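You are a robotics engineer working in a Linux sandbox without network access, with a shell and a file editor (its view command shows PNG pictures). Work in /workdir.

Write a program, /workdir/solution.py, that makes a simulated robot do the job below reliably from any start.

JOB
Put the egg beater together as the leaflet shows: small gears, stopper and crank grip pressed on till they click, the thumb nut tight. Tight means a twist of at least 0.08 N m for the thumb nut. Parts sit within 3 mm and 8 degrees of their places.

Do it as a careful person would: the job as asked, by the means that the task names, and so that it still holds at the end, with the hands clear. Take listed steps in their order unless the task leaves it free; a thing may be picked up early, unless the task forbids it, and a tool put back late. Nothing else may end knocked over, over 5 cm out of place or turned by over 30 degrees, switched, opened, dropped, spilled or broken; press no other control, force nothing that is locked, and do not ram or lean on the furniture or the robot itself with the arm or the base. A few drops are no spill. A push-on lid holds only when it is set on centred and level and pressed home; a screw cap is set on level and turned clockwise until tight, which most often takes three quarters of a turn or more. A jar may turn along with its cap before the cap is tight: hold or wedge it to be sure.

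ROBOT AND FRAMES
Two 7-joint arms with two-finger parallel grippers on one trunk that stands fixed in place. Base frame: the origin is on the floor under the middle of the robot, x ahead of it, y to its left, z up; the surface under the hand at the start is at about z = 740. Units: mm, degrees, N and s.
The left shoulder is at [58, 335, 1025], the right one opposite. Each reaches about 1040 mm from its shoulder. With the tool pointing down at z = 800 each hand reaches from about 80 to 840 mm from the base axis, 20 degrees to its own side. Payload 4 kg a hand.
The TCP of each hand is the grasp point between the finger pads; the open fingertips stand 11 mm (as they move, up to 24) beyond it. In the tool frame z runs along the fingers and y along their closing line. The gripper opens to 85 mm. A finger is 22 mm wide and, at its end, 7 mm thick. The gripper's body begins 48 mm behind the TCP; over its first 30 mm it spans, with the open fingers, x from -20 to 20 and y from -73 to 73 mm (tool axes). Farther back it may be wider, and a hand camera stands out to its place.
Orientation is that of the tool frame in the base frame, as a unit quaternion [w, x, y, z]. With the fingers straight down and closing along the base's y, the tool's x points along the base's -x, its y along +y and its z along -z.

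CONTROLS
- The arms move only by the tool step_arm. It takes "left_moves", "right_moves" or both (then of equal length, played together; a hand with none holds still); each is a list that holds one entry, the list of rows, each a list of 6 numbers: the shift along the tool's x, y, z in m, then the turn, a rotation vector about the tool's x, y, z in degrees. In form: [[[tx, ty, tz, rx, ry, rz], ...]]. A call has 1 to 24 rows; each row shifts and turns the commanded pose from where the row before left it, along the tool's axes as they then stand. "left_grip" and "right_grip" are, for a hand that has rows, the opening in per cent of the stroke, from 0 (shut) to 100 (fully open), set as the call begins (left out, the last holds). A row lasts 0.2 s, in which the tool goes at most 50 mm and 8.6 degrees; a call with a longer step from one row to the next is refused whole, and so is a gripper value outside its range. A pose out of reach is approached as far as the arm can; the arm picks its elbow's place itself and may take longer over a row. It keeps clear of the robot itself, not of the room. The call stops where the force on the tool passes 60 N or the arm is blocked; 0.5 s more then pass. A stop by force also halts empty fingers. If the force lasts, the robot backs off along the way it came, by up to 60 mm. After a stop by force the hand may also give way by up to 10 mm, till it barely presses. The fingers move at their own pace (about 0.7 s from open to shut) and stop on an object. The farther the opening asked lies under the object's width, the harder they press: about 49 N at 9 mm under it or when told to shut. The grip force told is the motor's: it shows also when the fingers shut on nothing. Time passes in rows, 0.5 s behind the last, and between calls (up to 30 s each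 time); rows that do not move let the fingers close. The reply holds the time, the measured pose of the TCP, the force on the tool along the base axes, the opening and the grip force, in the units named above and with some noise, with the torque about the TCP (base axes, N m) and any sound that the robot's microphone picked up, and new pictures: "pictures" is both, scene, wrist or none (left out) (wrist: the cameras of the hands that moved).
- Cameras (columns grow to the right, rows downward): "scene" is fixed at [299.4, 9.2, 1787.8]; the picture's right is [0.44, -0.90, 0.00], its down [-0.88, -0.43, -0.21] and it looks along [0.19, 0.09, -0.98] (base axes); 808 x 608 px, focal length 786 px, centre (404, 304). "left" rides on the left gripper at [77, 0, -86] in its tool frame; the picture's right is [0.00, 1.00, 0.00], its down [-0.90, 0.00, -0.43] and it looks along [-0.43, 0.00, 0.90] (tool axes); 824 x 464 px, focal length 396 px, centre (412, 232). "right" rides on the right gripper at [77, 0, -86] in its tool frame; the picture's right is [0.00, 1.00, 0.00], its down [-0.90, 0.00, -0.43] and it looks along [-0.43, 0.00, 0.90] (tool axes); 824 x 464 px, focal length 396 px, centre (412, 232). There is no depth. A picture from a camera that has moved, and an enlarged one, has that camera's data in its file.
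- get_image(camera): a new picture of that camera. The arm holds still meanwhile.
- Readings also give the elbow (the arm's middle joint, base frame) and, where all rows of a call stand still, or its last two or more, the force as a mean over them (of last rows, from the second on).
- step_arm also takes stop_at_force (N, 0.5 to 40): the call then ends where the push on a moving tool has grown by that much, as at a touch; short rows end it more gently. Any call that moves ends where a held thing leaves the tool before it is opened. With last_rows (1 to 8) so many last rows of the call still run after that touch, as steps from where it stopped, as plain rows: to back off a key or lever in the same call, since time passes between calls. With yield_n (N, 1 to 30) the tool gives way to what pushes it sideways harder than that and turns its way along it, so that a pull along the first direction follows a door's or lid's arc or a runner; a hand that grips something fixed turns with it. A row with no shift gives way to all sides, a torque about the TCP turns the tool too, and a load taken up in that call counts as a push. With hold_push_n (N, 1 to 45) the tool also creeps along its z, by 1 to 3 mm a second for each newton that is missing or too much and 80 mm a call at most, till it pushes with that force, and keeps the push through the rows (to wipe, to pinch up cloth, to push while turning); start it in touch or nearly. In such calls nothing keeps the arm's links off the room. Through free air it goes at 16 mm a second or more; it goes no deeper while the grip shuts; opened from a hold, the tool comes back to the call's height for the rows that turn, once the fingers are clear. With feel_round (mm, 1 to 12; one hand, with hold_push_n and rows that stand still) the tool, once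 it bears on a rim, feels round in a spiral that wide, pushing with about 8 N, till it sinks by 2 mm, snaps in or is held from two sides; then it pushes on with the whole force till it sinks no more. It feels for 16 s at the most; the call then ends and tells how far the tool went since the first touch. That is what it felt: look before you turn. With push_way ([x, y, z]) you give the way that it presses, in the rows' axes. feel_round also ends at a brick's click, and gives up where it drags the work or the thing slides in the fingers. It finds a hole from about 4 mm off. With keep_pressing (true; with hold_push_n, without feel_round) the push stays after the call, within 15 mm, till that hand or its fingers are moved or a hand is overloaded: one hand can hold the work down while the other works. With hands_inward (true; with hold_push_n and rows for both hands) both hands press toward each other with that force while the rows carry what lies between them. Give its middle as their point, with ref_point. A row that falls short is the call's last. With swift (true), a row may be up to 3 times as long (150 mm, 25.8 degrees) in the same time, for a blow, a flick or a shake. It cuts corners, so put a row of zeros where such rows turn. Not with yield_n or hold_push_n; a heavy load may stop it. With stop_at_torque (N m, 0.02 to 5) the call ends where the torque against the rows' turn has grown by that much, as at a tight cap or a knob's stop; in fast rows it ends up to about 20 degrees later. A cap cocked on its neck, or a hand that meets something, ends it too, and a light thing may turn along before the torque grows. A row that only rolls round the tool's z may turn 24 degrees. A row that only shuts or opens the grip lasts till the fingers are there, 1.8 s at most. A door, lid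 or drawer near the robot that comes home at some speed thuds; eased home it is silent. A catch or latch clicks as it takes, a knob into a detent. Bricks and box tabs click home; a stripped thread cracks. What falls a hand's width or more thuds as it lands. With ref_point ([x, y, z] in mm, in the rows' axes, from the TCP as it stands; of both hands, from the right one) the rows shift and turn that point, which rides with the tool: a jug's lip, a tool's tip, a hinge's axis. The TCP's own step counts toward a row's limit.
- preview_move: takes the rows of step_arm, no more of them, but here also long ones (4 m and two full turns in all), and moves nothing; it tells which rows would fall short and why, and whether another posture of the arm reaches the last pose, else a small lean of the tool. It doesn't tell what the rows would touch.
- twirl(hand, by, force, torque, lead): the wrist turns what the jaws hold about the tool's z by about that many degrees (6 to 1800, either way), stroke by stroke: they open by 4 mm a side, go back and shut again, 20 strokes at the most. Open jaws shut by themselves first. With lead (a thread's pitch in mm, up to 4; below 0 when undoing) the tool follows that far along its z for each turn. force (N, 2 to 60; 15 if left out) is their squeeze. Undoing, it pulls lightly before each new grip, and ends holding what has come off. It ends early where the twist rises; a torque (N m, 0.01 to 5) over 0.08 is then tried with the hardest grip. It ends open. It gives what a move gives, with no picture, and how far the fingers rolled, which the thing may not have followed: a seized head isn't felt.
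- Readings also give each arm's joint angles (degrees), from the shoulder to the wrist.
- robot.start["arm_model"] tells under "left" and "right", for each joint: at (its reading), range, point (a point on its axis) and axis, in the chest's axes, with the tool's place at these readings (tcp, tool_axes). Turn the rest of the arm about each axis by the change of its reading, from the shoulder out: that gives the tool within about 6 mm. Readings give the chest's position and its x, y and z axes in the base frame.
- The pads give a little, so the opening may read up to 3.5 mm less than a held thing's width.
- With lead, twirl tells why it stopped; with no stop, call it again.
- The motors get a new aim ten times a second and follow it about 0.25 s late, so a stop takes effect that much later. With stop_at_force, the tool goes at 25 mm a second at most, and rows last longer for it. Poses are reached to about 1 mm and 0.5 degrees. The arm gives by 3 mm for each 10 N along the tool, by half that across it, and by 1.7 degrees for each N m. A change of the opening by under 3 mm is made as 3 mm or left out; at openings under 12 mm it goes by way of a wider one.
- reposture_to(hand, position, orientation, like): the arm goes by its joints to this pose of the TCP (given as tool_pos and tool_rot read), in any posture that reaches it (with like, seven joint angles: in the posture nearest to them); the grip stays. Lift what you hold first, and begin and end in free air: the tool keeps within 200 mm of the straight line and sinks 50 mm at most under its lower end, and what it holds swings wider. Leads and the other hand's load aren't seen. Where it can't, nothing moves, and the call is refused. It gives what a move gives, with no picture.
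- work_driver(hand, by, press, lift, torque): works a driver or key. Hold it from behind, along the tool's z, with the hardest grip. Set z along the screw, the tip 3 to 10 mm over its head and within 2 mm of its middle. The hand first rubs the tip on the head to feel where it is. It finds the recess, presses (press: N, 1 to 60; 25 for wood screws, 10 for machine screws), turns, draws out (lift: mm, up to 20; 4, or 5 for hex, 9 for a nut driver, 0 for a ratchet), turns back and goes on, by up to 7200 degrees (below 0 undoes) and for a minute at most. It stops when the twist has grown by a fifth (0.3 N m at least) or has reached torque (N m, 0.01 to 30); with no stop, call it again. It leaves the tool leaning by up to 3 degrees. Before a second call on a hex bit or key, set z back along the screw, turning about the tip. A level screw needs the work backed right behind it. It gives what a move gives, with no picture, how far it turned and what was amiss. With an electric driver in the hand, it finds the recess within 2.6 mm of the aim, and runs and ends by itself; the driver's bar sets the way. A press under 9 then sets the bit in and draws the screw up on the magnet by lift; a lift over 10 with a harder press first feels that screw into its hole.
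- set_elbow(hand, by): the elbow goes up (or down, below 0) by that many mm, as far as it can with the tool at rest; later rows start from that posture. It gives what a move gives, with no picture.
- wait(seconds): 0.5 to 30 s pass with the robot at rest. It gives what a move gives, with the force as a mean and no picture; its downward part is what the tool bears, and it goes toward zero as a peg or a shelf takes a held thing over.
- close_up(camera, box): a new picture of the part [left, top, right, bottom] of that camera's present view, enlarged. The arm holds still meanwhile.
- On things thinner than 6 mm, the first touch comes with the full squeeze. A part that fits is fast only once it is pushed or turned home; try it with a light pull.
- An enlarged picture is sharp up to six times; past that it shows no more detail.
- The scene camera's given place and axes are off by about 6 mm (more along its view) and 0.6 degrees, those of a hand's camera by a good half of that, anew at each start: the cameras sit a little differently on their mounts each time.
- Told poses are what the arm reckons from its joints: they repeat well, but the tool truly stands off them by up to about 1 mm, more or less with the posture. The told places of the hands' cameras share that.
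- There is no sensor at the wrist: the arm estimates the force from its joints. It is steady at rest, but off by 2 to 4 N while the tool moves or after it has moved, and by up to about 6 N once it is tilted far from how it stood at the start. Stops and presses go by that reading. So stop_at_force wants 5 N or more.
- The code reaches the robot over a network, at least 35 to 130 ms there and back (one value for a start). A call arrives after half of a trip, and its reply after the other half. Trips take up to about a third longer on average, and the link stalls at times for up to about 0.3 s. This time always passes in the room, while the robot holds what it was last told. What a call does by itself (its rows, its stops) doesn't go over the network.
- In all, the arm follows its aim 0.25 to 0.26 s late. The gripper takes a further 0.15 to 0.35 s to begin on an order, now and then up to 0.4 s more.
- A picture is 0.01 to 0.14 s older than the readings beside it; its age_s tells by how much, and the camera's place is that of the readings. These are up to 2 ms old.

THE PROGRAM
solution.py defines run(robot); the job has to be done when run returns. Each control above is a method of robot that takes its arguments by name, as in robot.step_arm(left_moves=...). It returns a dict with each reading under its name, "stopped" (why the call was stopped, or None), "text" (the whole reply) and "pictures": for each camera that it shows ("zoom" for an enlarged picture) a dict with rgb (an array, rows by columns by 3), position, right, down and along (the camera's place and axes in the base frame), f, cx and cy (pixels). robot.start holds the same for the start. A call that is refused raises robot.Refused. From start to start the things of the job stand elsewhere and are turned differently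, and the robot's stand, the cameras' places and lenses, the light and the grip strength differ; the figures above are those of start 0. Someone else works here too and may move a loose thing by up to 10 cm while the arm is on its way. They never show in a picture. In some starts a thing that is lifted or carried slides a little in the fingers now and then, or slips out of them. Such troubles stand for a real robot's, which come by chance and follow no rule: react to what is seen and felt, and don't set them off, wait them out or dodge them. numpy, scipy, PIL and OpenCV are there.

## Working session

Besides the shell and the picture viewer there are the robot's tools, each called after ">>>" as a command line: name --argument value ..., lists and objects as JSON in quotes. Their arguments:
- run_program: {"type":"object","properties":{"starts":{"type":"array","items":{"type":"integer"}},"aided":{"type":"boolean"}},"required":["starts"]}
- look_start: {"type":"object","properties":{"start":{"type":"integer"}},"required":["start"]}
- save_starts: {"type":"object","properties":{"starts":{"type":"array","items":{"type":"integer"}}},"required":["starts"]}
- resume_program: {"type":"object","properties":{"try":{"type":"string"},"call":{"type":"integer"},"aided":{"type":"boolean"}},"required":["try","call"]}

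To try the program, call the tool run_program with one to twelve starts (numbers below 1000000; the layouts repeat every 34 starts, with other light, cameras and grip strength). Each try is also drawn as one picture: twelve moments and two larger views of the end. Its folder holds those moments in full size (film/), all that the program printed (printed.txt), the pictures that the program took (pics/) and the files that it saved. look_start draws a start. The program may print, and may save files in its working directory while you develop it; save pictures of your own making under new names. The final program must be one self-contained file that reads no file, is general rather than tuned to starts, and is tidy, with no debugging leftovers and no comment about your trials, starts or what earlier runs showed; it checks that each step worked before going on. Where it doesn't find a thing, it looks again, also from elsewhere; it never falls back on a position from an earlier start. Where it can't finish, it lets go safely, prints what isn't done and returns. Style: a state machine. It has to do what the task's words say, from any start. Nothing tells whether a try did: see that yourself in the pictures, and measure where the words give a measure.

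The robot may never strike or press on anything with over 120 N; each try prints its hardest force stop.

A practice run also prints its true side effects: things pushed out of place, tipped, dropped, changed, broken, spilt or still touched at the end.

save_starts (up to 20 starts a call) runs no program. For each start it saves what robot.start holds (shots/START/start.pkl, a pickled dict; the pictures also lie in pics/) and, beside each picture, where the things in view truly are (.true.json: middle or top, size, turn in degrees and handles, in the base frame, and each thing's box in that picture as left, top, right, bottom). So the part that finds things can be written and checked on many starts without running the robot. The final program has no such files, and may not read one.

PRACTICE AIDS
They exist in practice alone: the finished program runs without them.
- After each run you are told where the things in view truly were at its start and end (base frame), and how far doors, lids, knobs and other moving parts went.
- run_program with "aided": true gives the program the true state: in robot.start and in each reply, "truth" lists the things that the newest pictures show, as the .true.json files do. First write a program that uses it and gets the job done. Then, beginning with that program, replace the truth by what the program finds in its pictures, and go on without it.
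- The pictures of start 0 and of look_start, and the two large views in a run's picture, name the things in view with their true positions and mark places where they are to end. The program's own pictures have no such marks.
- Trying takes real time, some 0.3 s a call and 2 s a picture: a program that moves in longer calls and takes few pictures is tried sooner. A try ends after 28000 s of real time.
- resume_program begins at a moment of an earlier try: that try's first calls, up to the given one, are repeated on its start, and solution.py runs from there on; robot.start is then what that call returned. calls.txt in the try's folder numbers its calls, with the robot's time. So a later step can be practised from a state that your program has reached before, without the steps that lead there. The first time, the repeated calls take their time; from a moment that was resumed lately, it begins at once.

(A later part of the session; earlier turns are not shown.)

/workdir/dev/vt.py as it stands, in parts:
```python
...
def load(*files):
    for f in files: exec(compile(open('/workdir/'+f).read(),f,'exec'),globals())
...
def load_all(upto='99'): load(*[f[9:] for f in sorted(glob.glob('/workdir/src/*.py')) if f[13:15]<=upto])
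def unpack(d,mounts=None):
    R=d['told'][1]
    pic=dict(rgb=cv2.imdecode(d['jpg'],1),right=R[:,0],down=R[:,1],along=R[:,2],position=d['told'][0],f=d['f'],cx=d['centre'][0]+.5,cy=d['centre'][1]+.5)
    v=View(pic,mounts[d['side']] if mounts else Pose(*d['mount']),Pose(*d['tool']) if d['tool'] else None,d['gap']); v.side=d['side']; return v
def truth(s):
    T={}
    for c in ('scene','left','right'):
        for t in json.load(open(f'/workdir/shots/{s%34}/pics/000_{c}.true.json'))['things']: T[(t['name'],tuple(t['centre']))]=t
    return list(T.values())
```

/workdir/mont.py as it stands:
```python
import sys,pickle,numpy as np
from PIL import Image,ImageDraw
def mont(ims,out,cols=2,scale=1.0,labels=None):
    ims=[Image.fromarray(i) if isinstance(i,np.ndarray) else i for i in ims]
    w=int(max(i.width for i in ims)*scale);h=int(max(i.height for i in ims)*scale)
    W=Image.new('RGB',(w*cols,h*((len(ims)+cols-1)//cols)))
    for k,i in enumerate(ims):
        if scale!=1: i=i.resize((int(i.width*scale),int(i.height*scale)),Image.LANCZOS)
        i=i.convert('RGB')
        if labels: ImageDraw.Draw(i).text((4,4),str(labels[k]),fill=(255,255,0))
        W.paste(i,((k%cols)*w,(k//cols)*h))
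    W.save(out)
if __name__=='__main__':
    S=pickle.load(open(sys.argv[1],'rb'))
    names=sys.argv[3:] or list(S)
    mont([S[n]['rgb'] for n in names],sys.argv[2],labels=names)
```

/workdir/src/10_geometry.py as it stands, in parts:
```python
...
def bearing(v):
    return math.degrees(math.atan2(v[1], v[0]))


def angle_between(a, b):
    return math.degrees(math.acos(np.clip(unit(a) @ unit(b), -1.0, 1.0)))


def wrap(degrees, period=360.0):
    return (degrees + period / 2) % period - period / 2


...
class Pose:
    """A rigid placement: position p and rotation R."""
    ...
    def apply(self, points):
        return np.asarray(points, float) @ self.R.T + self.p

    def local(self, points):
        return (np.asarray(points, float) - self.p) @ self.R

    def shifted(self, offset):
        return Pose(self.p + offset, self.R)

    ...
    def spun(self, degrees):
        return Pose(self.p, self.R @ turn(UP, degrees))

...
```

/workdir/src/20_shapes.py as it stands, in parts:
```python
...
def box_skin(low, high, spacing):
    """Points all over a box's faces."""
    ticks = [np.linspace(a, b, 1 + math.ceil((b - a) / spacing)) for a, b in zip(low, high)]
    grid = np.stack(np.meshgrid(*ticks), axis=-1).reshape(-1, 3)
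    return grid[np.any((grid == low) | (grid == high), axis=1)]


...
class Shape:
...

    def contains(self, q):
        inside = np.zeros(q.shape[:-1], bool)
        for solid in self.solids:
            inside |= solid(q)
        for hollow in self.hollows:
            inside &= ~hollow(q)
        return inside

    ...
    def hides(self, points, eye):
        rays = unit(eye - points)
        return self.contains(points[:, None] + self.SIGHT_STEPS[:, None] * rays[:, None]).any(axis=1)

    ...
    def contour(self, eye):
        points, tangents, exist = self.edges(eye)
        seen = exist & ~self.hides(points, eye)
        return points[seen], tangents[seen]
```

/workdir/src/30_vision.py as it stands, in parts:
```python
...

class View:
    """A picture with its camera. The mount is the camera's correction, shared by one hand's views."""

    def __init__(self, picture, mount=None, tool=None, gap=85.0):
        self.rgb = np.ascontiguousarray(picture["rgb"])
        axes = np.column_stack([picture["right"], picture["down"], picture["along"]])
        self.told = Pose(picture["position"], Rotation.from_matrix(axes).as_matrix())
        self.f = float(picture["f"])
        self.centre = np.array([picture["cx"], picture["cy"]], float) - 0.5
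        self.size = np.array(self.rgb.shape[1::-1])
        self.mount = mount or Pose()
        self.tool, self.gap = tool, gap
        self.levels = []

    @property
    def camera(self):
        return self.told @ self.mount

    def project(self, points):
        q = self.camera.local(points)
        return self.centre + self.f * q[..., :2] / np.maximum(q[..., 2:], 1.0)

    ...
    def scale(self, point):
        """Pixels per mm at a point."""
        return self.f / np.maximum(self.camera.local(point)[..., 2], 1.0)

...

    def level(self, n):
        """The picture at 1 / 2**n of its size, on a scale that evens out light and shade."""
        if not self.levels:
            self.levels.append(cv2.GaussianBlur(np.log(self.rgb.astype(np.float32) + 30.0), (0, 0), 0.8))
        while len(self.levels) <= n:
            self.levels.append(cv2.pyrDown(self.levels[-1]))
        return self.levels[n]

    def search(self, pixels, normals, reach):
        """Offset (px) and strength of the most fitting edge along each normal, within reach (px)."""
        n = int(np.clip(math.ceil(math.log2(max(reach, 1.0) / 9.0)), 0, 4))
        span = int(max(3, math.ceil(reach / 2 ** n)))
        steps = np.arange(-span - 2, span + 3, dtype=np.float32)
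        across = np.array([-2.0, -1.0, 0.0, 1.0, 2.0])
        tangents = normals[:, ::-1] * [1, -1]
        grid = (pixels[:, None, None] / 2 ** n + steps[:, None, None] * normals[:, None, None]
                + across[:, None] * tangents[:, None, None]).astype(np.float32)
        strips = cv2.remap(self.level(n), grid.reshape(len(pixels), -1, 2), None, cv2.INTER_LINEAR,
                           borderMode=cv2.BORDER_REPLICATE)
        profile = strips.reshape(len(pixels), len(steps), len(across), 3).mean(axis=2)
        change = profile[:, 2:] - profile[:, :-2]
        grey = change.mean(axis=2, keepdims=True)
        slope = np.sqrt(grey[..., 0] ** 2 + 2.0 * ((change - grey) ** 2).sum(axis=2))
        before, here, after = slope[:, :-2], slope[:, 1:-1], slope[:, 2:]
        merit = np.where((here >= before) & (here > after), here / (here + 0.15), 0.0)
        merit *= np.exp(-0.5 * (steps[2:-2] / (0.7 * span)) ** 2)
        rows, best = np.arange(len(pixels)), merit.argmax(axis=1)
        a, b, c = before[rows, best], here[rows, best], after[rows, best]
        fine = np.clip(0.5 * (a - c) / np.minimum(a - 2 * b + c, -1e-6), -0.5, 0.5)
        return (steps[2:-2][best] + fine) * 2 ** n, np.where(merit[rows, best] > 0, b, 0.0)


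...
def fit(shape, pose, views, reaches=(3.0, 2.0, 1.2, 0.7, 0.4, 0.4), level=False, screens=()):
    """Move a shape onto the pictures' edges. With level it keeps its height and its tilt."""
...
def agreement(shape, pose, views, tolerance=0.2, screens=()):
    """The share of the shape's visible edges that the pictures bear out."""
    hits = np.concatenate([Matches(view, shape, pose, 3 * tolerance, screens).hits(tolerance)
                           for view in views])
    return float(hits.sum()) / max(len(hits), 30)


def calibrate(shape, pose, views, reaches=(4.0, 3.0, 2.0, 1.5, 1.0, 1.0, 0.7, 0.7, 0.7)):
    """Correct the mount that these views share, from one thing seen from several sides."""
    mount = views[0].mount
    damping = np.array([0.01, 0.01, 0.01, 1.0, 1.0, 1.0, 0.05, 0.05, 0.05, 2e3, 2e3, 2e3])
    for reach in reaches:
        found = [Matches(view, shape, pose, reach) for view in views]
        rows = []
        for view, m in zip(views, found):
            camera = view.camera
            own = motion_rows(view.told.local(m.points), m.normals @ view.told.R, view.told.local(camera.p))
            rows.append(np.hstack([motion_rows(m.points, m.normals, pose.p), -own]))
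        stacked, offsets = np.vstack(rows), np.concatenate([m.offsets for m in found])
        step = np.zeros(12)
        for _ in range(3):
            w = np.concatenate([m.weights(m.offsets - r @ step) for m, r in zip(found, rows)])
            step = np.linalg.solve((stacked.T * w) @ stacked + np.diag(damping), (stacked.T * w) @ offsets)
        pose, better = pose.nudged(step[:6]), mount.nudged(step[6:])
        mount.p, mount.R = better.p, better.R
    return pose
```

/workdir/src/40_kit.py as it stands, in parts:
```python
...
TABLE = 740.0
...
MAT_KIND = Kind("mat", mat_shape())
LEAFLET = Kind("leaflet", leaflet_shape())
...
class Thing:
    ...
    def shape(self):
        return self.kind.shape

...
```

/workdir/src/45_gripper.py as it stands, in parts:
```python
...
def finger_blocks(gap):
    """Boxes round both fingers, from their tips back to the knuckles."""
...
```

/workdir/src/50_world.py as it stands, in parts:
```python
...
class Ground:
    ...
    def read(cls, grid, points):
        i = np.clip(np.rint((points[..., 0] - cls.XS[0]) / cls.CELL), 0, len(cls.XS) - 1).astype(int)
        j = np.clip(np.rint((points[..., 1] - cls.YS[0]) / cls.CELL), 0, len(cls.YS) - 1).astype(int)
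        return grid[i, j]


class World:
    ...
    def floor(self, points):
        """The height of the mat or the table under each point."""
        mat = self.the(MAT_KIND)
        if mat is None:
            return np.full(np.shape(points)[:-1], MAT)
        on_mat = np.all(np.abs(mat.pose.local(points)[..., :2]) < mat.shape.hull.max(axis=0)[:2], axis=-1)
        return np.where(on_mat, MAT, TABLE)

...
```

>>> run_program --starts '[34,38,39,44,50,51,56,57,59,60,62,65]' --aided true

```text
start 34: the program ran to its end; ended at 38 s after 33 calls; force stops 0; side effects: none; picture: runs/012_start34/film.png
truly, at the start (base frame, mm): beater tub middle [529.0, -38.0, 788.0], turned -92.0 degrees; gear deck middle [594.0, 241.0, 774.0], turned -143.0 degrees; whisk head middle [624.0, 5.0, 767.0], turned -88.0 degrees; whisk head middle [449.0, -182.0, 767.0], turned 39.0 degrees; crank wheel middle [379.0, 58.0, 764.0], turned 28.0 degrees; steel collar middle [420.0, -25.0, 751.0], turned 99.0 degrees; small gear middle [658.0, -154.0, 754.0], turned -179.0 degrees; small gear middle [343.0, -57.0, 754.0], turned 85.0 degrees; thumb nut middle [361.0, 266.0, 756.0], turned 154.0 degrees; crank grip middle [323.0, 171.0, 754.0], turned 139.0 degrees; filler stopper middle [338.0, -221.0, 757.0], turned -103.0 degrees; whisk stand middle [592.0, -275.0, 782.0], turned -92.0 degrees; egg beater board middle [499.0, -37.0, 744.0], turned -92.0 degrees
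truly, at the end (base frame, mm): beater tub middle [529.0, -38.0, 788.0], turned -92.0 degrees; gear deck middle [594.0, 241.0, 774.0], turned -143.0 degrees; whisk head middle [624.0, 5.0, 767.0], turned -88.0 degrees; whisk head middle [449.0, -182.0, 767.0], turned 39.0 degrees; crank wheel middle [379.0, 58.0, 764.0], turned 28.0 degrees; steel collar middle [420.0, -25.0, 751.0], turned 99.0 degrees; small gear middle [658.0, -154.0, 754.0], turned -179.0 degrees; small gear middle [343.0, -57.0, 754.0], turned 85.0 degrees; thumb nut middle [361.0, 266.0, 756.0], turned 154.0 degrees; crank grip middle [323.0, 171.0, 754.0], turned 139.0 degrees; filler stopper middle [338.0, -221.0, 757.0], turned -103.0 degrees; red napkin middle [556.0, -572.0, 756.0], its own corners [[517.0, -600.0, 741.0], [461.0, -535.0, 741.0], [537.0, -476.0, 750.0], [666.0, -662.0, 741.0]], 27% lying open; egg carrier middle [575.0, 575.0, 770.0], turned -90.0 degrees; egg bread half middle [380.0, -765.0, 748.0], turned -86.0 degrees; egg bread half middle [468.0, -765.0, 748.0], turned -93.0 degrees; whisk stand middle [592.0, -275.0, 782.0], turned -92.0 degrees

start 38: the program ran to its end; ended at 39 s after 32 calls; force stops 0; side effects: none; picture: runs/012_start38/film.png
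truly, at the start (base frame, mm): beater tub middle [609.0, -35.0, 788.0], turned -57.0 degrees; gear deck middle [594.0, 334.0, 774.0], turned -86.0 degrees; whisk head middle [475.0, -305.0, 767.0], turned -77.0 degrees; whisk head middle [856.0, -353.0, 776.0], turned 128.0 degrees; crank wheel middle [420.0, 296.0, 764.0], turned 11.0 degrees; steel collar middle [732.0, 45.0, 751.0], turned -95.0 degrees; small gear middle [436.0, -27.0, 754.0], turned 75.0 degrees; small gear middle [454.0, -89.0, 754.0], turned 102.0 degrees; thumb nut middle [478.0, 79.0, 756.0], turned -16.0 degrees; crank grip middle [433.0, -159.0, 758.0], turned 115.0 degrees; filler stopper middle [752.0, -43.0, 752.0], turned 89.0 degrees; whisk stand middle [663.0, -253.0, 782.0], turned -91.0 degrees; egg beater board middle [568.0, -16.0, 744.0], turned -91.0 degrees; red napkin middle [606.0, -522.0, 756.0], its own corners [[567.0, -550.0, 741.0], [511.0, -484.0, 741.0], [587.0, -426.0, 750.0], [716.0, -612.0, 741.0]], 27% lying open
truly, at the end (base frame, mm): beater tub middle [609.0, -35.0, 788.0], turned -57.0 degrees; gear deck middle [594.0, 334.0, 774.0], turned -86.0 degrees; whisk head middle [475.0, -305.0, 767.0], turned -77.0 degrees; whisk head middle [858.0, -358.0, 776.0], turned 129.0 degrees; crank wheel middle [420.0, 296.0, 764.0], turned 11.0 degrees; steel collar middle [732.0, 45.0, 751.0], turned -95.0 degrees; small gear middle [436.0, -27.0, 754.0], turned 75.0 degrees; small gear middle [454.0, -89.0, 754.0], turned 102.0 degrees; thumb nut middle [478.0, 79.0, 756.0], turned -16.0 degrees; crank grip middle [433.0, -159.0, 758.0], turned 115.0 degrees; filler stopper middle [752.0, -43.0, 752.0], turned 89.0 degrees; egg bread half middle [430.0,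 -715.0, 748.0], turned -86.0 degrees; red napkin middle [606.0, -522.0, 756.0], its own corners [[567.0, -550.0, 741.0], [511.0, -484.0, 741.0], [587.0, -426.0, 750.0], [716.0, -612.0, 741.0]], 27% lying open; egg bread half middle [518.0, -715.0, 748.0], turned -93.0 degrees; egg carrier middle [625.0, 625.0, 770.0], turned -90.0 degrees; egg bread half middle [606.0, -715.0, 748.0], turned -88.0 degrees

start 39: the program ran to its end; ended at 37 s after 33 calls; force stops 0; side effects: none; picture: runs/012_start39/film.png
truly, at the start (base frame, mm): beater tub middle [454.0, 125.0, 788.0], turned -178.0 degrees; gear deck middle [589.0, 399.0, 774.0], turned -121.0 degrees; whisk head middle [610.0, -249.0, 786.0], turned -113.0 degrees; whisk head middle [508.0, -176.0, 767.0], turned -75.0 degrees; crank wheel middle [309.0, 202.0, 761.0], turned -98.0 degrees; steel collar middle [494.0, 263.0, 751.0], turned -122.0 degrees; small gear middle [573.0, -22.0, 754.0], turned 141.0 degrees; small gear middle [621.0, 141.0, 754.0], turned -106.0 degrees; thumb nut middle [450.0, -68.0, 756.0], turned -87.0 degrees; crank grip middle [635.0, -8.0, 758.0], turned 107.0 degrees; filler stopper middle [676.0, -70.0, 752.0], turned 89.0 degrees; whisk stand middle [590.0, -136.0, 782.0], turned -91.0 degrees; egg beater board middle [493.0, 100.0, 744.0], turned -91.0 degrees; red napkin middle [556.0, -472.0, 756.0], its own corners [[517.0, -500.0, 741.0], [461.0, -435.0, 741.0], [537.0, -376.0, 750.0], [666.0, -562.0, 741.0]], 27% lying open
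truly, at the end (base frame, mm): beater tub middle [454.0, 125.0, 788.0], turned -178.0 degrees; gear deck middle [589.0, 399.0, 774.0], turned -121.0 degrees; whisk head middle [610.0, -249.0, 786.0], turned -113.0 degrees; whisk head middle [508.0, -176.0, 767.0], turned -75.0 degrees; crank wheel middle [309.0, 202.0, 761.0], turned -98.0 degrees; steel collar middle [494.0, 263.0, 751.0], turned -122.0 degrees; small gear middle [573.0, -22.0, 754.0], turned 141.0 degrees; small gear middle [621.0, 141.0, 754.0], turned -106.0 degrees; thumb nut middle [450.0, -68.0, 756.0], turned -87.0 degrees; crank grip middle [635.0, -8.0, 758.0], turned 107.0 degrees; filler stopper middle [676.0, -70.0, 752.0], turned 89.0 degrees; egg bread half middle [380.0, -665.0, 748.0], turned -86.0 degrees; red napkin middle [556.0, -472.0, 756.0], its own corners [[517.0, -500.0, 741.0], [461.0, -435.0, 741.0], [537.0, -376.0, 750.0], [666.0, -562.0, 741.0]], 27% lying open; egg bread half middle [468.0, -665.0, 748.0], turned -93.0 degrees; egg carrier middle [575.0, 675.0, 770.0], turned -90.0 degrees

start 44: the program ran to its end; ended at 37 s after 32 calls; force stops 0; side effects: none; picture: runs/012_start44/film.png
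truly, at the start (base frame, mm): beater tub middle [425.0, -56.0, 788.0], turned -74.0 degrees; gear deck middle [562.0, 290.0, 774.0], turned -171.0 degrees; whisk head middle [517.0, -235.0, 785.0], turned -143.0 degrees; whisk head middle [564.0, 142.0, 767.0], turned -131.0 degrees; crank wheel middle [472.0, 124.0, 764.0], turned -9.0 degrees; steel collar middle [332.0, 259.0, 751.0], turned 46.0 degrees; small gear middle [625.0, 40.0, 754.0], turned -111.0 degrees; small gear middle [621.0, -192.0, 754.0], turned -13.0 degrees; thumb nut middle [400.0, 285.0, 756.0], turned 55.0 degrees; crank grip middle [275.0, 163.0, 754.0], turned -151.0 degrees; filler stopper middle [291.0, -16.0, 757.0], turned 58.0 degrees; egg beater board middle [459.0, 114.0, 744.0], turned -91.0 degrees; whisk stand middle [554.0, -123.0, 782.0], turned -91.0 degrees; egg beater leaflet middle [804.0, 168.0, 873.0], turned -82.0 degrees; red napkin middle [506.0, -422.0, 756.0], its own corners [[467.0, -450.0, 741.0], [411.0, -385.0, 741.0], [487.0, -326.0, 750.0], [616.0, -512.0, 741.0]], 27% lying open
truly, at the end (base frame, mm): beater tub middle [425.0, -56.0, 788.0], turned -74.0 degrees; gear deck middle [562.0, 290.0, 774.0], turned -171.0 degrees; whisk head middle [517.0, -235.0, 785.0], turned -143.0 degrees; whisk head middle [564.0, 142.0, 767.0], turned -131.0 degrees; crank wheel middle [472.0, 124.0, 764.0], turned -9.0 degrees; steel collar middle [332.0, 259.0, 751.0], turned 46.0 degrees; small gear middle [625.0, 40.0, 754.0], turned -111.0 degrees; small gear middle [621.0, -192.0, 754.0], turned -13.0 degrees; thumb nut middle [400.0, 285.0, 756.0], turned 55.0 degrees; crank grip middle [275.0, 163.0, 754.0], turned -151.0 degrees; filler stopper middle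 [291.0, -16.0, 757.0], turned 58.0 degrees; egg bread half middle [418.0, -615.0, 748.0], turned -93.0 degrees; egg bread half middle [330.0, -615.0, 748.0], turned -86.0 degrees; red napkin middle [506.0, -422.0, 756.0], its own corners [[467.0, -450.0, 741.0], [411.0, -385.0, 741.0], [487.0, -326.0, 750.0], [616.0, -512.0, 741.0]], 27% lying open; egg bread half middle [506.0, -615.0, 748.0], turned -88.0 degrees; egg carrier middle [525.0, 725.0, 770.0], turned -90.0 degrees

start 50: the program ran to its end; ended at 41 s after 33 calls; force stops 0; side effects: none; picture: runs/012_start50/film.png
truly, at the start (base frame, mm): beater tub middle [645.0, -129.0, 788.0], turned -89.0 degrees; gear deck middle [729.0, 165.0, 774.0], turned -91.0 degrees; whisk head middle [742.0, -194.0, 767.0], turned -127.0 degrees; whisk head middle [829.0, -327.0, 776.0], turned 72.0 degrees; crank wheel middle [468.0, 97.0, 764.0], turned 33.0 degrees; steel collar middle [605.0, 120.0, 751.0], turned -105.0 degrees; small gear middle [604.0, 21.0, 754.0], turned -163.0 degrees; small gear middle [636.0, -450.0, 754.0], turned -124.0 degrees; thumb nut middle [559.0, -400.0, 756.0], turned 52.0 degrees; crank grip middle [540.0, -62.0, 758.0], turned -33.0 degrees; filler stopper middle [522.0, -225.0, 757.0], turned -49.0 degrees; whisk stand middle [719.0, -363.0, 782.0], turned -89.0 degrees; egg beater board middle [615.0, -130.0, 744.0], turned -89.0 degrees; red napkin middle [656.0, -672.0, 756.0], its own corners [[617.0, -700.0, 741.0], [561.0, -634.0, 741.0], [637.0, -576.0, 750.0], [766.0, -761.0, 741.0]], 27% lying open
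truly, at the end (base frame, mm): beater tub middle [645.0, -129.0, 788.0], turned -89.0 degrees; gear deck middle [729.0, 165.0, 774.0], turned -91.0 degrees; whisk head middle [742.0, -194.0, 767.0], turned -127.0 degrees; whisk head middle [829.0, -327.0, 776.0], turned 72.0 degrees; crank wheel middle [468.0, 97.0, 764.0], turned 33.0 degrees; steel collar middle [605.0, 120.0, 751.0], turned -105.0 degrees; small gear middle [604.0, 21.0, 754.0], turned -163.0 degrees; small gear middle [636.0, -450.0, 754.0], turned -124.0 degrees; thumb nut middle [559.0, -400.0, 756.0], turned 52.0 degrees; crank grip middle [540.0, -62.0, 758.0], turned -33.0 degrees; filler stopper middle [522.0, -225.0, 757.0], turned -49.0 degrees; egg carrier middle [675.0, 475.0, 770.0], turned -90.0 degrees; red napkin middle [656.0, -672.0, 756.0], its own corners [[617.0, -700.0, 741.0], [561.0, -634.0, 741.0], [637.0, -576.0, 750.0], [766.0, -761.0, 741.0]], 27% lying open

start 51: the program ran to its end; ended at 37 s after 32 calls; force stops 0; side effects: none; picture: runs/012_start51/film.png
truly, at the start (base frame, mm): beater tub middle [461.0, -40.0, 788.0], turned -2.0 degrees; gear deck middle [552.0, 264.0, 774.0], turned -71.0 degrees; whisk head middle [651.0, -241.0, 768.0], turned -84.0 degrees; whisk head middle [664.0, -5.0, 763.0], turned 52.0 degrees; crank wheel middle [371.0, 260.0, 764.0], turned -76.0 degrees; steel collar middle [425.0, 345.0, 751.0], turned -98.0 degrees; small gear middle [335.0, 44.0, 754.0], turned 120.0 degrees; small gear middle [509.0, -282.0, 754.0], turned 36.0 degrees; thumb nut middle [386.0, -130.0, 756.0], turned 25.0 degrees; crank grip middle [642.0, 78.0, 758.0], turned 19.0 degrees; filler stopper middle [423.0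, -255.0, 757.0], turned -88.0 degrees; whisk stand middle [593.0, -227.0, 782.0], turned -91.0 degrees; egg beater board middle [495.0, 9.0, 744.0], turned -91.0 degrees; red napkin middle [556.0, -472.0, 756.0], its own corners [[517.0, -500.0, 741.0], [461.0, -435.0, 741.0], [537.0, -376.0, 750.0], [666.0, -562.0, 741.0]], 27% lying open
truly, at the end (base frame, mm): beater tub middle [461.0, -40.0, 788.0], turned -2.0 degrees; gear deck middle [552.0, 264.0, 774.0], turned -71.0 degrees; whisk head middle [651.0, -241.0, 768.0], turned -84.0 degrees; whisk head middle [664.0, -5.0, 763.0], turned 52.0 degrees; crank wheel middle [371.0, 260.0, 764.0], turned -76.0 degrees; steel collar middle [425.0, 345.0, 751.0], turned -98.0 degrees; small gear middle [335.0, 44.0, 754.0], turned 120.0 degrees; small gear middle [509.0, -282.0, 754.0], turned 36.0 degrees; thumb nut middle [386.0, -130.0, 756.0], turned 25.0 degrees; crank grip middle [642.0, 78.0, 758.0], turned 19.0 degrees; filler stopper middle [423.0, -255.0, 757.0], turned -88.0 degrees; egg bread half middle [380.0, -665.0, 748.0], turned -86.0 degrees; red napkin middle [556.0, -472.0, 756.0], its own corners [[517.0, -500.0, 741.0], [461.0, -435.0, 741.0], [537.0, -376.0, 750.0], [666.0, -562.0, 741.0]], 27% lying open; egg bread half middle [468.0, -665.0, 748.0], turned -93.0 degrees; egg bread half middle [556.0, -665.0, 748.0], turned -88.0 degrees; egg carrier middle [575.0, 675.0, 770.0], turned -90.0 degrees

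start 56: the program ran to its end; ended at 40 s after 32 calls; force stops 0; side effects: none; picture: runs/012_start56/film.png
truly, at the start (base frame, mm): beater tub middle [641.0, 41.0, 788.0], turned -88.0 degrees; gear deck middle [638.0, 377.0, 774.0], turned -1.0 degrees; whisk head middle [748.0, 98.0, 767.0], turned 37.0 degrees; whisk head middle [651.0, -416.0, 759.0], turned 40.0 degrees; crank wheel middle [472.0, 377.0, 764.0], turned 124.0 degrees; steel collar middle [439.0, 5.0, 750.0], turned -31.0 degrees; small gear middle [750.0, -329.0, 752.0], turned 162.0 degrees; small gear middle [764.0, -75.0, 754.0], turned 139.0 degrees; thumb nut middle [510.0, 110.0, 756.0], turned -115.0 degrees; crank grip middle [510.0, -98.0, 758.0], turned 97.0 degrees; filler stopper middle [459.0, -164.0, 757.0], turned 20.0 degrees; whisk stand middle [717.0, -192.0, 782.0], turned -88.0 degrees; egg beater board middle [611.0, 41.0, 744.0], turned -88.0 degrees
truly, at the end (base frame, mm): beater tub middle [641.0, 41.0, 788.0], turned -88.0 degrees; gear deck middle [638.0, 377.0, 774.0], turned -1.0 degrees; whisk head middle [748.0, 98.0, 767.0], turned 37.0 degrees; whisk head middle [651.0, -416.0, 759.0], turned 40.0 degrees; crank wheel middle [472.0, 377.0, 764.0], turned 124.0 degrees; steel collar middle [439.0, 5.0, 750.0], turned -31.0 degrees; small gear middle [750.0, -329.0, 752.0], turned 162.0 degrees; small gear middle [764.0, -75.0, 754.0], turned 139.0 degrees; thumb nut middle [510.0, 110.0, 756.0], turned -115.0 degrees; crank grip middle [510.0, -98.0, 758.0], turned 97.0 degrees; filler stopper middle [459.0, -164.0, 757.0], turned 20.0 degrees; egg bread half middle [480.0, -715.0, 748.0], turned -86.0 degrees; red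 napkin middle [656.0, -522.0, 756.0], its own corners [[617.0, -550.0, 741.0], [561.0, -485.0, 741.0], [631.0, -428.0, 750.0], [766.0, -611.0, 741.0]], 27% lying open; egg bread half middle [568.0, -715.0, 748.0], turned -93.0 degrees; egg carrier middle [675.0, 625.0, 770.0], turned -90.0 degrees

start 57: the program ran to its end; ended at 39 s after 32 calls; force stops 0; side effects: none; picture: runs/012_start57/film.png
truly, at the start (base frame, mm): beater tub middle [483.0, 48.0, 788.0], turned 87.0 degrees; gear deck middle [603.0, 266.0, 774.0], turned 25.0 degrees; whisk head middle [379.0, -191.0, 767.0], turned -31.0 degrees; whisk head middle [688.0, -263.0, 763.0], turned -114.0 degrees; crank wheel middle [361.0, 201.0, 764.0], turned -74.0 degrees; steel collar middle [631.0, 126.0, 751.0], turned -54.0 degrees; small gear middle [402.0, -246.0, 754.0], turned 1.0 degrees; small gear middle [327.0, -154.0, 751.0], turned -100.0 degrees; thumb nut middle [465.0, -212.0, 756.0], turned 93.0 degrees; crank grip middle [575.0, 138.0, 758.0], turned 92.0 degrees; filler stopper middle [316.0, 19.0, 749.0], turned 164.0 degrees; egg beater board middle [505.0, 60.0, 744.0], turned -90.0 degrees; whisk stand middle [605.0, -175.0, 782.0], turned -90.0 degrees; red napkin middle [556.0, -472.0, 756.0], its own corners [[517.0, -500.0, 741.0], [461.0, -435.0, 741.0], [537.0, -376.0, 750.0], [666.0, -562.0, 741.0]], 27% lying open; egg beater leaflet middle [833.0, -48.0, 873.0], turned -90.0 degrees
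truly, at the end (base frame, mm): beater tub middle [483.0, 48.0, 788.0], turned 87.0 degrees; gear deck middle [603.0, 266.0, 774.0], turned 25.0 degrees; whisk head middle [379.0, -191.0, 767.0], turned -31.0 degrees; crank wheel middle [361.0, 201.0, 764.0], turned -74.0 degrees; steel collar middle [631.0, 126.0, 751.0], turned -54.0 degrees; small gear middle [402.0, -246.0, 754.0], turned 1.0 degrees; small gear middle [327.0, -154.0, 751.0], turned -100.0 degrees; thumb nut middle [465.0, -212.0, 756.0], turned 93.0 degrees; crank grip middle [575.0, 138.0, 758.0], turned 92.0 degrees; filler stopper middle [316.0, 19.0, 749.0], turned 164.0 degrees; egg bread half middle [380.0, -665.0, 748.0], turned -86.0 degrees; red napkin middle [556.0, -472.0, 756.0], its own corners [[517.0, -500.0, 741.0], [461.0, -435.0, 741.0], [537.0, -376.0, 750.0], [666.0, -562.0, 741.0]], 27% lying open; egg bread half middle [468.0, -665.0, 748.0], turned -93.0 degrees; egg carrier middle [575.0, 675.0, 770.0], turned -90.0 degrees

start 59: the program ran to its end; ended at 48 s after 34 calls; force stops 0; side effects: none; picture: runs/012_start59/film.png
truly, at the start (base frame, mm): beater tub middle [544.0, -89.0, 788.0], turned -91.0 degrees; gear deck middle [605.0, 145.0, 774.0], turned -91.0 degrees; whisk head middle [526.0, -461.0, 763.0], turned -41.0 degrees; whisk head middle [524.0, -261.0, 767.0], turned 115.0 degrees; crank wheel middle [479.0, 171.0, 764.0], turned -47.0 degrees; steel collar middle [347.0, -245.0, 751.0], turned 112.0 degrees; small gear middle [600.0, -207.0, 754.0], turned 153.0 degrees; small gear middle [691.0, -88.0, 752.0], turned 37.0 degrees; thumb nut middle [340.0, -7.0, 754.0], turned 121.0 degrees; crank grip middle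 [472.0, 80.0, 758.0], turned -160.0 degrees; filler stopper middle [694.0, -303.0, 751.0], turned -30.0 degrees; whisk stand middle [609.0, -325.0, 782.0], turned -91.0 degrees; egg beater board middle [514.0, -88.0, 744.0], turned -91.0 degrees; red napkin middle [556.0, -571.0, 756.0], its own corners [[517.0, -600.0, 741.0], [461.0, -535.0, 741.0], [538.0, -474.0, 741.0], [666.0, -662.0, 741.0]], 27% lying open; egg beater leaflet middle [851.0, 17.0, 873.0], turned -95.0 degrees
truly, at the end (base frame, mm): beater tub middle [544.0, -89.0, 788.0], turned -91.0 degrees; gear deck middle [605.0, 145.0, 774.0], turned -91.0 degrees; whisk head middle [526.0, -461.0, 763.0], turned -41.0 degrees; whisk head middle [524.0, -261.0, 767.0], turned 115.0 degrees; crank wheel middle [479.0, 171.0, 764.0], turned -47.0 degrees; steel collar middle [347.0, -245.0, 751.0], turned 112.0 degrees; small gear middle [600.0, -207.0, 754.0], turned 153.0 degrees; small gear middle [691.0, -88.0, 752.0], turned 37.0 degrees; thumb nut middle [340.0, -7.0, 754.0], turned 121.0 degrees; crank grip middle [472.0, 80.0, 758.0], turned -160.0 degrees; filler stopper middle [694.0, -303.0, 751.0], turned -30.0 degrees; red napkin middle [556.0, -571.0, 756.0], its own corners [[517.0, -600.0, 741.0], [461.0, -535.0, 741.0], [538.0, -474.0, 741.0], [666.0, -662.0, 741.0]], 27% lying open; egg carrier middle [575.0, 575.0, 770.0], turned -90.0 degrees; egg bread half middle [380.0, -765.0, 748.0], turned -86.0 degrees; egg bread half middle [468.0, -765.0, 748.0], turned -93.0 degrees; whisk stand middle [609.0, -325.0, 782.0], turned -91.0 degrees

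start 60: the program ran to its end; ended at 46 s after 34 calls; force stops 0; side effects: none; picture: runs/012_start60/film.png
truly, at the start (base frame, mm): beater tub middle [589.0, -135.0, 788.0], turned -87.0 degrees; gear deck middle [641.0, 139.0, 774.0], turned 21.0 degrees; whisk head middle [666.0, -261.0, 767.0], turned 103.0 degrees; whisk head middle [484.0, -322.0, 767.0], turned 53.0 degrees; crank wheel middle [408.0, 115.0, 764.0], turned -146.0 degrees; steel collar middle [548.0, -21.0, 751.0], turned -107.0 degrees; small gear middle [646.0, -17.0, 754.0], turned 176.0 degrees; small gear middle [712.0, -168.0, 754.0], turned 9.0 degrees; thumb nut middle [469.0, -80.0, 756.0], turned -70.0 degrees; crank grip middle [666.0, -170.0, 758.0], turned 139.0 degrees; filler stopper middle [378.0, -327.0, 749.0], turned 162.0 degrees; whisk stand middle [671.0, -366.0, 782.0], turned -87.0 degrees; egg beater board middle [559.0, -137.0, 744.0], turned -87.0 degrees; egg beater leaflet middle [892.0, -6.0, 873.0], turned -85.0 degrees
truly, at the end (base frame, mm): beater tub middle [589.0, -135.0, 788.0], turned -87.0 degrees; gear deck middle [641.0, 139.0, 774.0], turned 21.0 degrees; whisk head middle [666.0, -261.0, 767.0], turned 103.0 degrees; whisk head middle [484.0, -322.0, 767.0], turned 53.0 degrees; crank wheel middle [408.0, 115.0, 764.0], turned -146.0 degrees; steel collar middle [548.0, -21.0, 751.0], turned -107.0 degrees; small gear middle [646.0, -17.0, 754.0], turned 176.0 degrees; small gear middle [712.0, -168.0, 754.0], turned 9.0 degrees; thumb nut middle [469.0, -80.0, 756.0], turned -70.0 degrees; crank grip middle [666.0, -170.0, 758.0], turned 139.0 degrees; filler stopper middle [378.0, -327.0, 749.0], turned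 162.0 degrees; red napkin middle [606.0, -622.0, 756.0], its own corners [[567.0, -650.0, 741.0], [511.0, -584.0, 741.0], [587.0, -526.0, 750.0], [716.0, -712.0, 741.0]], 27% lying open; egg carrier middle [625.0, 525.0, 770.0], turned -90.0 degrees; egg bread half middle [430.0, -815.0, 748.0], turned -86.0 degrees; whisk stand middle [671.0, -366.0, 782.0], turned -87.0 degrees

start 62: the program ran to its end; ended at 41 s after 34 calls; force stops 0; side effects: none; picture: runs/012_start62/film.png
truly, at the start (base frame, mm): beater tub middle [692.0, -30.0, 788.0], turned -87.0 degrees; gear deck middle [658.0, 153.0, 774.0], turned -6.0 degrees; whisk head middle [554.0, -244.0, 767.0], turned 148.0 degrees; whisk head middle [496.0, -376.0, 767.0], turned 117.0 degrees; crank wheel middle [417.0, 134.0, 764.0], turned -92.0 degrees; steel collar middle [484.0, -232.0, 751.0], turned -119.0 degrees; small gear middle [404.0, -185.0, 754.0], turned 164.0 degrees; small gear middle [690.0, -479.0, 752.0], turned -123.0 degrees; thumb nut middle [562.0, -64.0, 756.0], turned 120.0 degrees; crank grip middle [609.0, -234.0, 758.0], turned -11.0 degrees; filler stopper middle [744.0, -200.0, 750.0], turned -85.0 degrees; whisk stand middle [666.0, -342.0, 782.0], turned -89.0 degrees; egg beater board middle [560.0, -110.0, 744.0], turned -89.0 degrees; red napkin middle [606.0, -622.0, 756.0], its own corners [[567.0, -650.0, 741.0], [511.0, -584.0, 741.0], [587.0, -526.0, 750.0], [716.0, -712.0, 741.0]], 27% lying open
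truly, at the end (base frame, mm): beater tub middle [692.0, -30.0, 788.0], turned -87.0 degrees; gear deck middle [658.0, 153.0, 774.0], turned -6.0 degrees; whisk head middle [554.0, -244.0, 767.0], turned 148.0 degrees; whisk head middle [496.0, -376.0, 767.0], turned 117.0 degrees; crank wheel middle [417.0, 134.0, 764.0], turned -92.0 degrees; steel collar middle [484.0, -232.0, 751.0], turned -119.0 degrees; small gear middle [404.0, -185.0, 754.0], turned 164.0 degrees; small gear middle [690.0, -479.0, 752.0], turned -123.0 degrees; thumb nut middle [562.0, -64.0, 756.0], turned 120.0 degrees; crank grip middle [609.0, -234.0, 758.0], turned -11.0 degrees; filler stopper middle [744.0, -200.0, 750.0], turned -85.0 degrees; red napkin middle [606.0, -622.0, 756.0], its own corners [[567.0, -650.0, 741.0], [511.0, -584.0, 741.0], [587.0, -526.0, 750.0], [716.0, -712.0, 741.0]], 27% lying open; egg carrier middle [625.0, 525.0, 770.0], turned -90.0 degrees; egg bread half middle [430.0, -815.0, 748.0], turned -86.0 degrees; whisk stand middle [666.0, -342.0, 782.0], turned -89.0 degrees; egg carrier middle [625.0, 715.0, 770.0], turned -90.0 degrees

start 65: the program ran to its end; ended at 38 s after 33 calls; force stops 0; side effects: none; picture: runs/012_start65/film.png
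truly, at the start (base frame, mm): beater tub middle [429.0, 54.0, 788.0], turned -91.0 degrees; gear deck middle [508.0, 281.0, 774.0], turned 99.0 degrees; whisk head middle [526.0, -78.0, 786.0], turned -3.0 degrees; whisk head middle [560.0, -200.0, 765.0], turned -139.0 degrees; crank wheel middle [332.0, 218.0, 764.0], turned 166.0 degrees; steel collar middle [245.0, 51.0, 751.0], turned 161.0 degrees; small gear middle [520.0, 19.0, 754.0], turned -152.0 degrees; small gear middle [261.0, -7.0, 754.0], turned 64.0 degrees; thumb nut middle [366.0, -220.0, 756.0], turned 65.0 degrees; crank grip middle [598.0, -28.0, 750.0], turned -38.0 degrees; filler stopper middle [315.0, -39.0, 757.0], turned 179.0 degrees; whisk stand middle [495.0, -182.0, 782.0], turned -91.0 degrees; egg beater board middle [399.0, 55.0, 744.0], turned -91.0 degrees; egg beater leaflet middle [744.0, 101.0, 873.0], turned -97.0 degrees; red napkin middle [456.0, -472.0, 756.0], its own corners [[417.0, -500.0, 741.0], [361.0, -435.0, 741.0], [437.0, -376.0, 750.0], [566.0, -562.0, 741.0]], 27% lying open
truly, at the end (base frame, mm): beater tub middle [429.0, 54.0, 788.0], turned -91.0 degrees; gear deck middle [508.0, 281.0, 774.0], turned 99.0 degrees; whisk head middle [526.0, -78.0, 786.0], turned -3.0 degrees; whisk head middle [560.0, -200.0, 765.0], turned -139.0 degrees; crank wheel middle [332.0, 218.0, 764.0], turned 166.0 degrees; steel collar middle [245.0, 51.0, 751.0], turned 161.0 degrees; small gear middle [520.0, 19.0, 754.0], turned -152.0 degrees; small gear middle [261.0, -7.0, 754.0], turned 64.0 degrees; thumb nut middle [366.0, -220.0, 756.0], turned 65.0 degrees; crank grip middle [598.0, -28.0, 750.0], turned -38.0 degrees; filler stopper middle [315.0, -39.0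, 757.0], turned 179.0 degrees; red napkin middle [456.0, -472.0, 756.0], its own corners [[417.0, -500.0, 741.0], [361.0, -435.0, 741.0], [437.0, -376.0, 750.0], [566.0, -562.0, 741.0]], 27% lying open; egg bread half middle [368.0, -665.0, 748.0], turned -93.0 degrees; egg bread half middle [456.0, -665.0, 748.0], turned -88.0 degrees; egg bread half middle [280.0, -665.0, 748.0], turned -86.0 degrees; egg carrier middle [475.0, 675.0, 770.0], turned -90.0 degrees
```

```bash
cd /workdir; tail -qn1 runs/012*/log.txt | tr '\n' ' '
```

```text
real 51.37218260765076 real 68.95602941513062 real 43.515350341796875 real 50.81142854690552 real 53.050930976867676 real 50.81825876235962 real 47.16978216171265 real 46.52959203720093 real 57.20333480834961 real 56.2013738155365 real 49.89471077919006 real 45.02377271652222 
```

```bash
cd /workdir; python3 - <<'EOF'
p='/workdir/src/30_vision.py'
s=open(p).read()
s=s.replace('''        self.levels = []

''','''        self.levels = []
        self.edge_maps = {}

''',1)
s=s.replace('''    def level(self, n):''','''    def cover(self, point_sets, grow=0):
        """A mask of the picture's pixels that the convex hulls of some sets of points take up."""
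        mask = np.zeros(self.rgb.shape[:2], np.uint8)
        for points in point_sets:
            points = points[self.camera.local(points)[:, 2] > 5.0]
            if len(points) > 2:
                cv2.fillConvexPoly(mask, cv2.convexHull(np.rint(self.project(points)).astype(np.int32)), 1)
        return cv2.dilate(mask, disc(grow)) > 0

    @functools.cached_property
    def fingers(self):
        blocks = [] if self.tool is None else finger_blocks(self.gap)
        return self.cover([self.tool.apply(box_skin(low, high, 15.0)) for low, high in blocks], 3)

    def level(self, n):''')
s=s.replace('''    def search(self, pixels''','''    def edge_map(self, slack):
        """For each direction, how clearly an edge runs that way within slack (px) of a pixel; and the map's step."""
        n = int(np.clip(math.floor(math.log2(max(slack, 1.0) / 1.5)), 0, 3))
        spread = max(1, round(slack / 2 ** n))
        if (n, spread) not in self.edge_maps:
            slopes = [cv2.Sobel(self.level(n), cv2.CV_32F, *way, scale=0.25) for way in ((1, 0), (0, 1))]
            dx, dy = (np.dstack([d.mean(axis=2), 1.4 * (d - d.mean(axis=2, keepdims=True))]) for d in slopes)
            xx, yy, xy = (dx * dx).sum(axis=2), (dy * dy).sum(axis=2), (dx * dy).sum(axis=2)
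            strength = np.sqrt(np.hypot(xx - yy, 2 * xy))
            strength = strength ** 2 / (strength ** 2 + 0.06 ** 2)
            across = 0.5 * np.arctan2(2 * xy, xx - yy)
            layers = np.stack([cv2.GaussianBlur(
                cv2.dilate(strength * np.sin(across - k * np.pi / DIRECTIONS) ** 12, disc(spread - 1)), (0, 0), 0.8)
                for k in range(DIRECTIONS)])
            layers -= 0.6 * layers.mean(axis=0)
            layers[:, self.fingers[::2 ** n, ::2 ** n]] = np.nan
            self.edge_maps[n, spread] = np.pad(layers, ((0, 0), (1, 1), (1, 1)), constant_values=np.nan)
        return self.edge_maps[n, spread], 2 ** n

    def search(self, pixels''')
s=s.replace('''class View:''','''DIRECTIONS = 8


def disc(radius):
    return cv2.getStructuringElement(cv2.MORPH_ELLIPSE, (2 * radius + 1, 2 * radius + 1))


class View:''')
s=s.replace('''def calibrate(''','''def scan(shape, poses, shifts, views, slack, keep=4, screens=()):
    """Try each pose at each shift against the pictures' edges; the best few that differ, best first."""
    ranked = []
    for pose in poses:
        total, seen, most = np.zeros(len(shifts)), np.zeros(len(shifts)), 0
        for view in views:
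            eye = view.camera.p
            points, tangents = shape.contour(pose.local(eye))
            every = max(1, len(points) // 90)
            points, tangents = pose.apply(points[::every]), tangents[::every] @ pose.R.T
            for other, place in screens:
                free = ~other.hides(place.local(points), place.local(eye))
                points, tangents = points[free], tangents[free]
            run = view.project(points + tangents) - view.project(points)
            layer = np.rint(np.arctan2(run[:, 1], run[:, 0]) * DIRECTIONS / np.pi).astype(int) % DIRECTIONS
            layers, step = view.edge_map(slack * float(view.scale(pose.p)))
            x, y, z = (view.camera.local(points).T[:, None] + (shifts @ view.camera.R).T[..., None]).astype(np.float32)
            zoom = view.f / step / np.maximum(z, 1.0)
            column = np.clip(x * zoom + (view.centre[0] / step + 1.5), 0, layers.shape[2] - 1).astype(np.int32)
            row = np.clip(y * zoom + (view.centre[1] / step + 1.5), 0, layers.shape[1] - 1).astype(np.int32)
            answers = layers[layer, row, column]
            total += np.nansum(answers, axis=1)
            seen += np.isfinite(answers).sum(axis=1)
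            most = max(most, len(points))
        scores = total / (seen + 0.4 * most + 10)
        for _ in range(min(keep, 2)):
            best = int(scores.argmax())
            ranked.append((scores[best], pose.shifted(shifts[best])))
            scores[np.linalg.norm(shifts - shifts[best], axis=1) < 4 * slack] = -np.inf
    found = []
    for _, pose in sorted(ranked, key=lambda item: -item[0]):
        if len(found) < keep and not any(shape.alike(pose, other, 4 * slack) for other in found):
            found.append(pose)
    return found


def level_shifts(reach_x, reach_y, step):
    x, y = (step * np.arange(-round(reach / step), round(reach / step) + 1) for reach in (reach_x, reach_y))
    return np.stack(np.meshgrid(x, y, [0.0]), axis=-1).reshape(-1, 3)


def calibrate(''')
open(p,'w').write(s)
p='/workdir/src/20_shapes.py'
s=open(p).read()
s=s.replace('''    def contains(self, q):''','''    def misfit(self, a, b):
        """How far apart two placements of the shape are (mm), and by how much they are turned (degrees)."""
        turned = angle_between(a.axis, b.axis)
        if self.spin_period:
            turned = max(turned, abs(wrap(bearing((a.R.T @ b.R)[:, 0]), self.spin_period)))
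        return float(np.linalg.norm(a.apply(self.middle) - b.apply(self.middle))), turned

    def alike(self, a, b, slack):
        apart, turned = self.misfit(a, b)
        return apart < slack and math.radians(turned) * self.radius < slack

    def contains(self, q):''')
open(p,'w').write(s)
EOF
cat > /tmp/t.py <<'EOF'
exec(open('/workdir/dev/vt.py').read()); load_all()
import time
for d in sorted(glob.glob('/workdir/runs/01[12]_*')):
    s=int(d.split('start')[1]); T={t['name']:t for t in truth(s)}
    V=[unpack(x) for x in pickle.load(open(d+'/survey.pkl','rb'))]
    t0=time.time()
    sh=MAT_KIND.shape; vs=[V[0],V[4]]
    c=scan(sh,[Pose((520,-30,TABLE)).spun(a) for a in range(-10,11,2)],level_shifts(180,240,8),vs,7)
    r=[fit(sh,p,vs,(14,10,7,5,4),level=True) for p in c]; a=[agreement(sh,p,vs,4) for p in r]; m=r[int(np.argmax(a))]
    out=f"{s} mat {m.p[:2]-T['egg beater board']['centre'][:2]} {np.round(a,2)} {time.time()-t0:.1f}"
    t0=time.time(); sh=LEAFLET.shape
    c=scan(sh,[(m@Pose((240,0,0))).spun(a) for a in range(-14,15,2)],level_shifts(70,220,7),V,6)
    r=[fit(sh,p,V,(12,9,6,4,4),level=True) for p in c]; a=[agreement(sh,p,V,3) for p in r]; l=r[int(np.argmax(a))]
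    out+=f" | leaf {l.apply((95.5,0,0))[:2]-T['egg beater leaflet']['centre'][:2] if 'egg beater leaflet' in T else m.local(l.p)[:2]} {np.round(a,2)} {time.time()-t0:.1f}"
    print(out)
EOF
python3 /tmp/t.py
```

```text
11 mat [ 0.88 -4.54] [0.69 0.69 0.66 0.58] 0.3 | leaf [246.11   4.3 ] [0.77 0.61 0.53 0.43] 1.3
34 mat [ 4.01 -1.72] [0.7  0.56 0.51 0.45] 0.3 | leaf [261.71  55.37] [0.64 0.68 0.61 0.48] 1.3
38 mat [-0.31 -0.41] [0.85 0.67 0.44 0.85] 0.3 | leaf [209.86  93.49] [0.81 0.66 0.41 0.4 ] 1.3
39 mat [-1.87 -0.87] [0.64 0.5  0.46 0.48] 0.3 | leaf [249.65 -51.8 ] [0.89 0.65 0.65 0.77] 1.3
44 mat [3.35 3.49] [0.63 0.37 0.5  0.61] 0.3 | leaf [-1.76  4.31] [0.61 0.56 0.4  0.35] 1.2
50 mat [-1.31 -1.38] [0.63 0.42 0.53 0.53] 0.3 | leaf [238.61  37.17] [0.7  0.47 0.52 0.47] 1.3
51 mat [ 1.77 -4.66] [0.99 0.57 0.71 0.98] 0.3 | leaf [256.97 112.99] [0.97 0.63 0.76 0.55] 1.3
56 mat [ 1.81 -0.35] [0.81 0.58 0.8  0.52] 0.3 | leaf [217.94 -18.15] [0.69 0.56 0.52 0.68] 1.3
57 mat [-5.1   5.08] [0.76 0.44 0.52 0.76] 0.3 | leaf [-5.51  3.81] [0.91 0.71 0.69 0.66] 1.3
59 mat [-0.13  1.2 ] [0.89 0.74 0.52 0.53] 0.3 | leaf [-0.06 -0.99] [0.85 0.76 0.57 0.78] 1.3
60 mat [-4.39 -0.01] [0.84 0.68 0.57 0.52] 0.3 | leaf [245.86 109.56] [0.71 0.45 0.52 0.45] 1.3
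62 mat [-1.25  0.51] [0.75 0.64 0.71 0.68] 0.3 | leaf [261.44  10.3 ] [0.71 0.58 0.55 0.53] 1.3
65 mat [ 0.14 -2.18] [0.89 0.92 0.49 0.7 ] 0.3 | leaf [-2.12 -3.39] [0.78 0.6  0.63 0.56] 1.2
```

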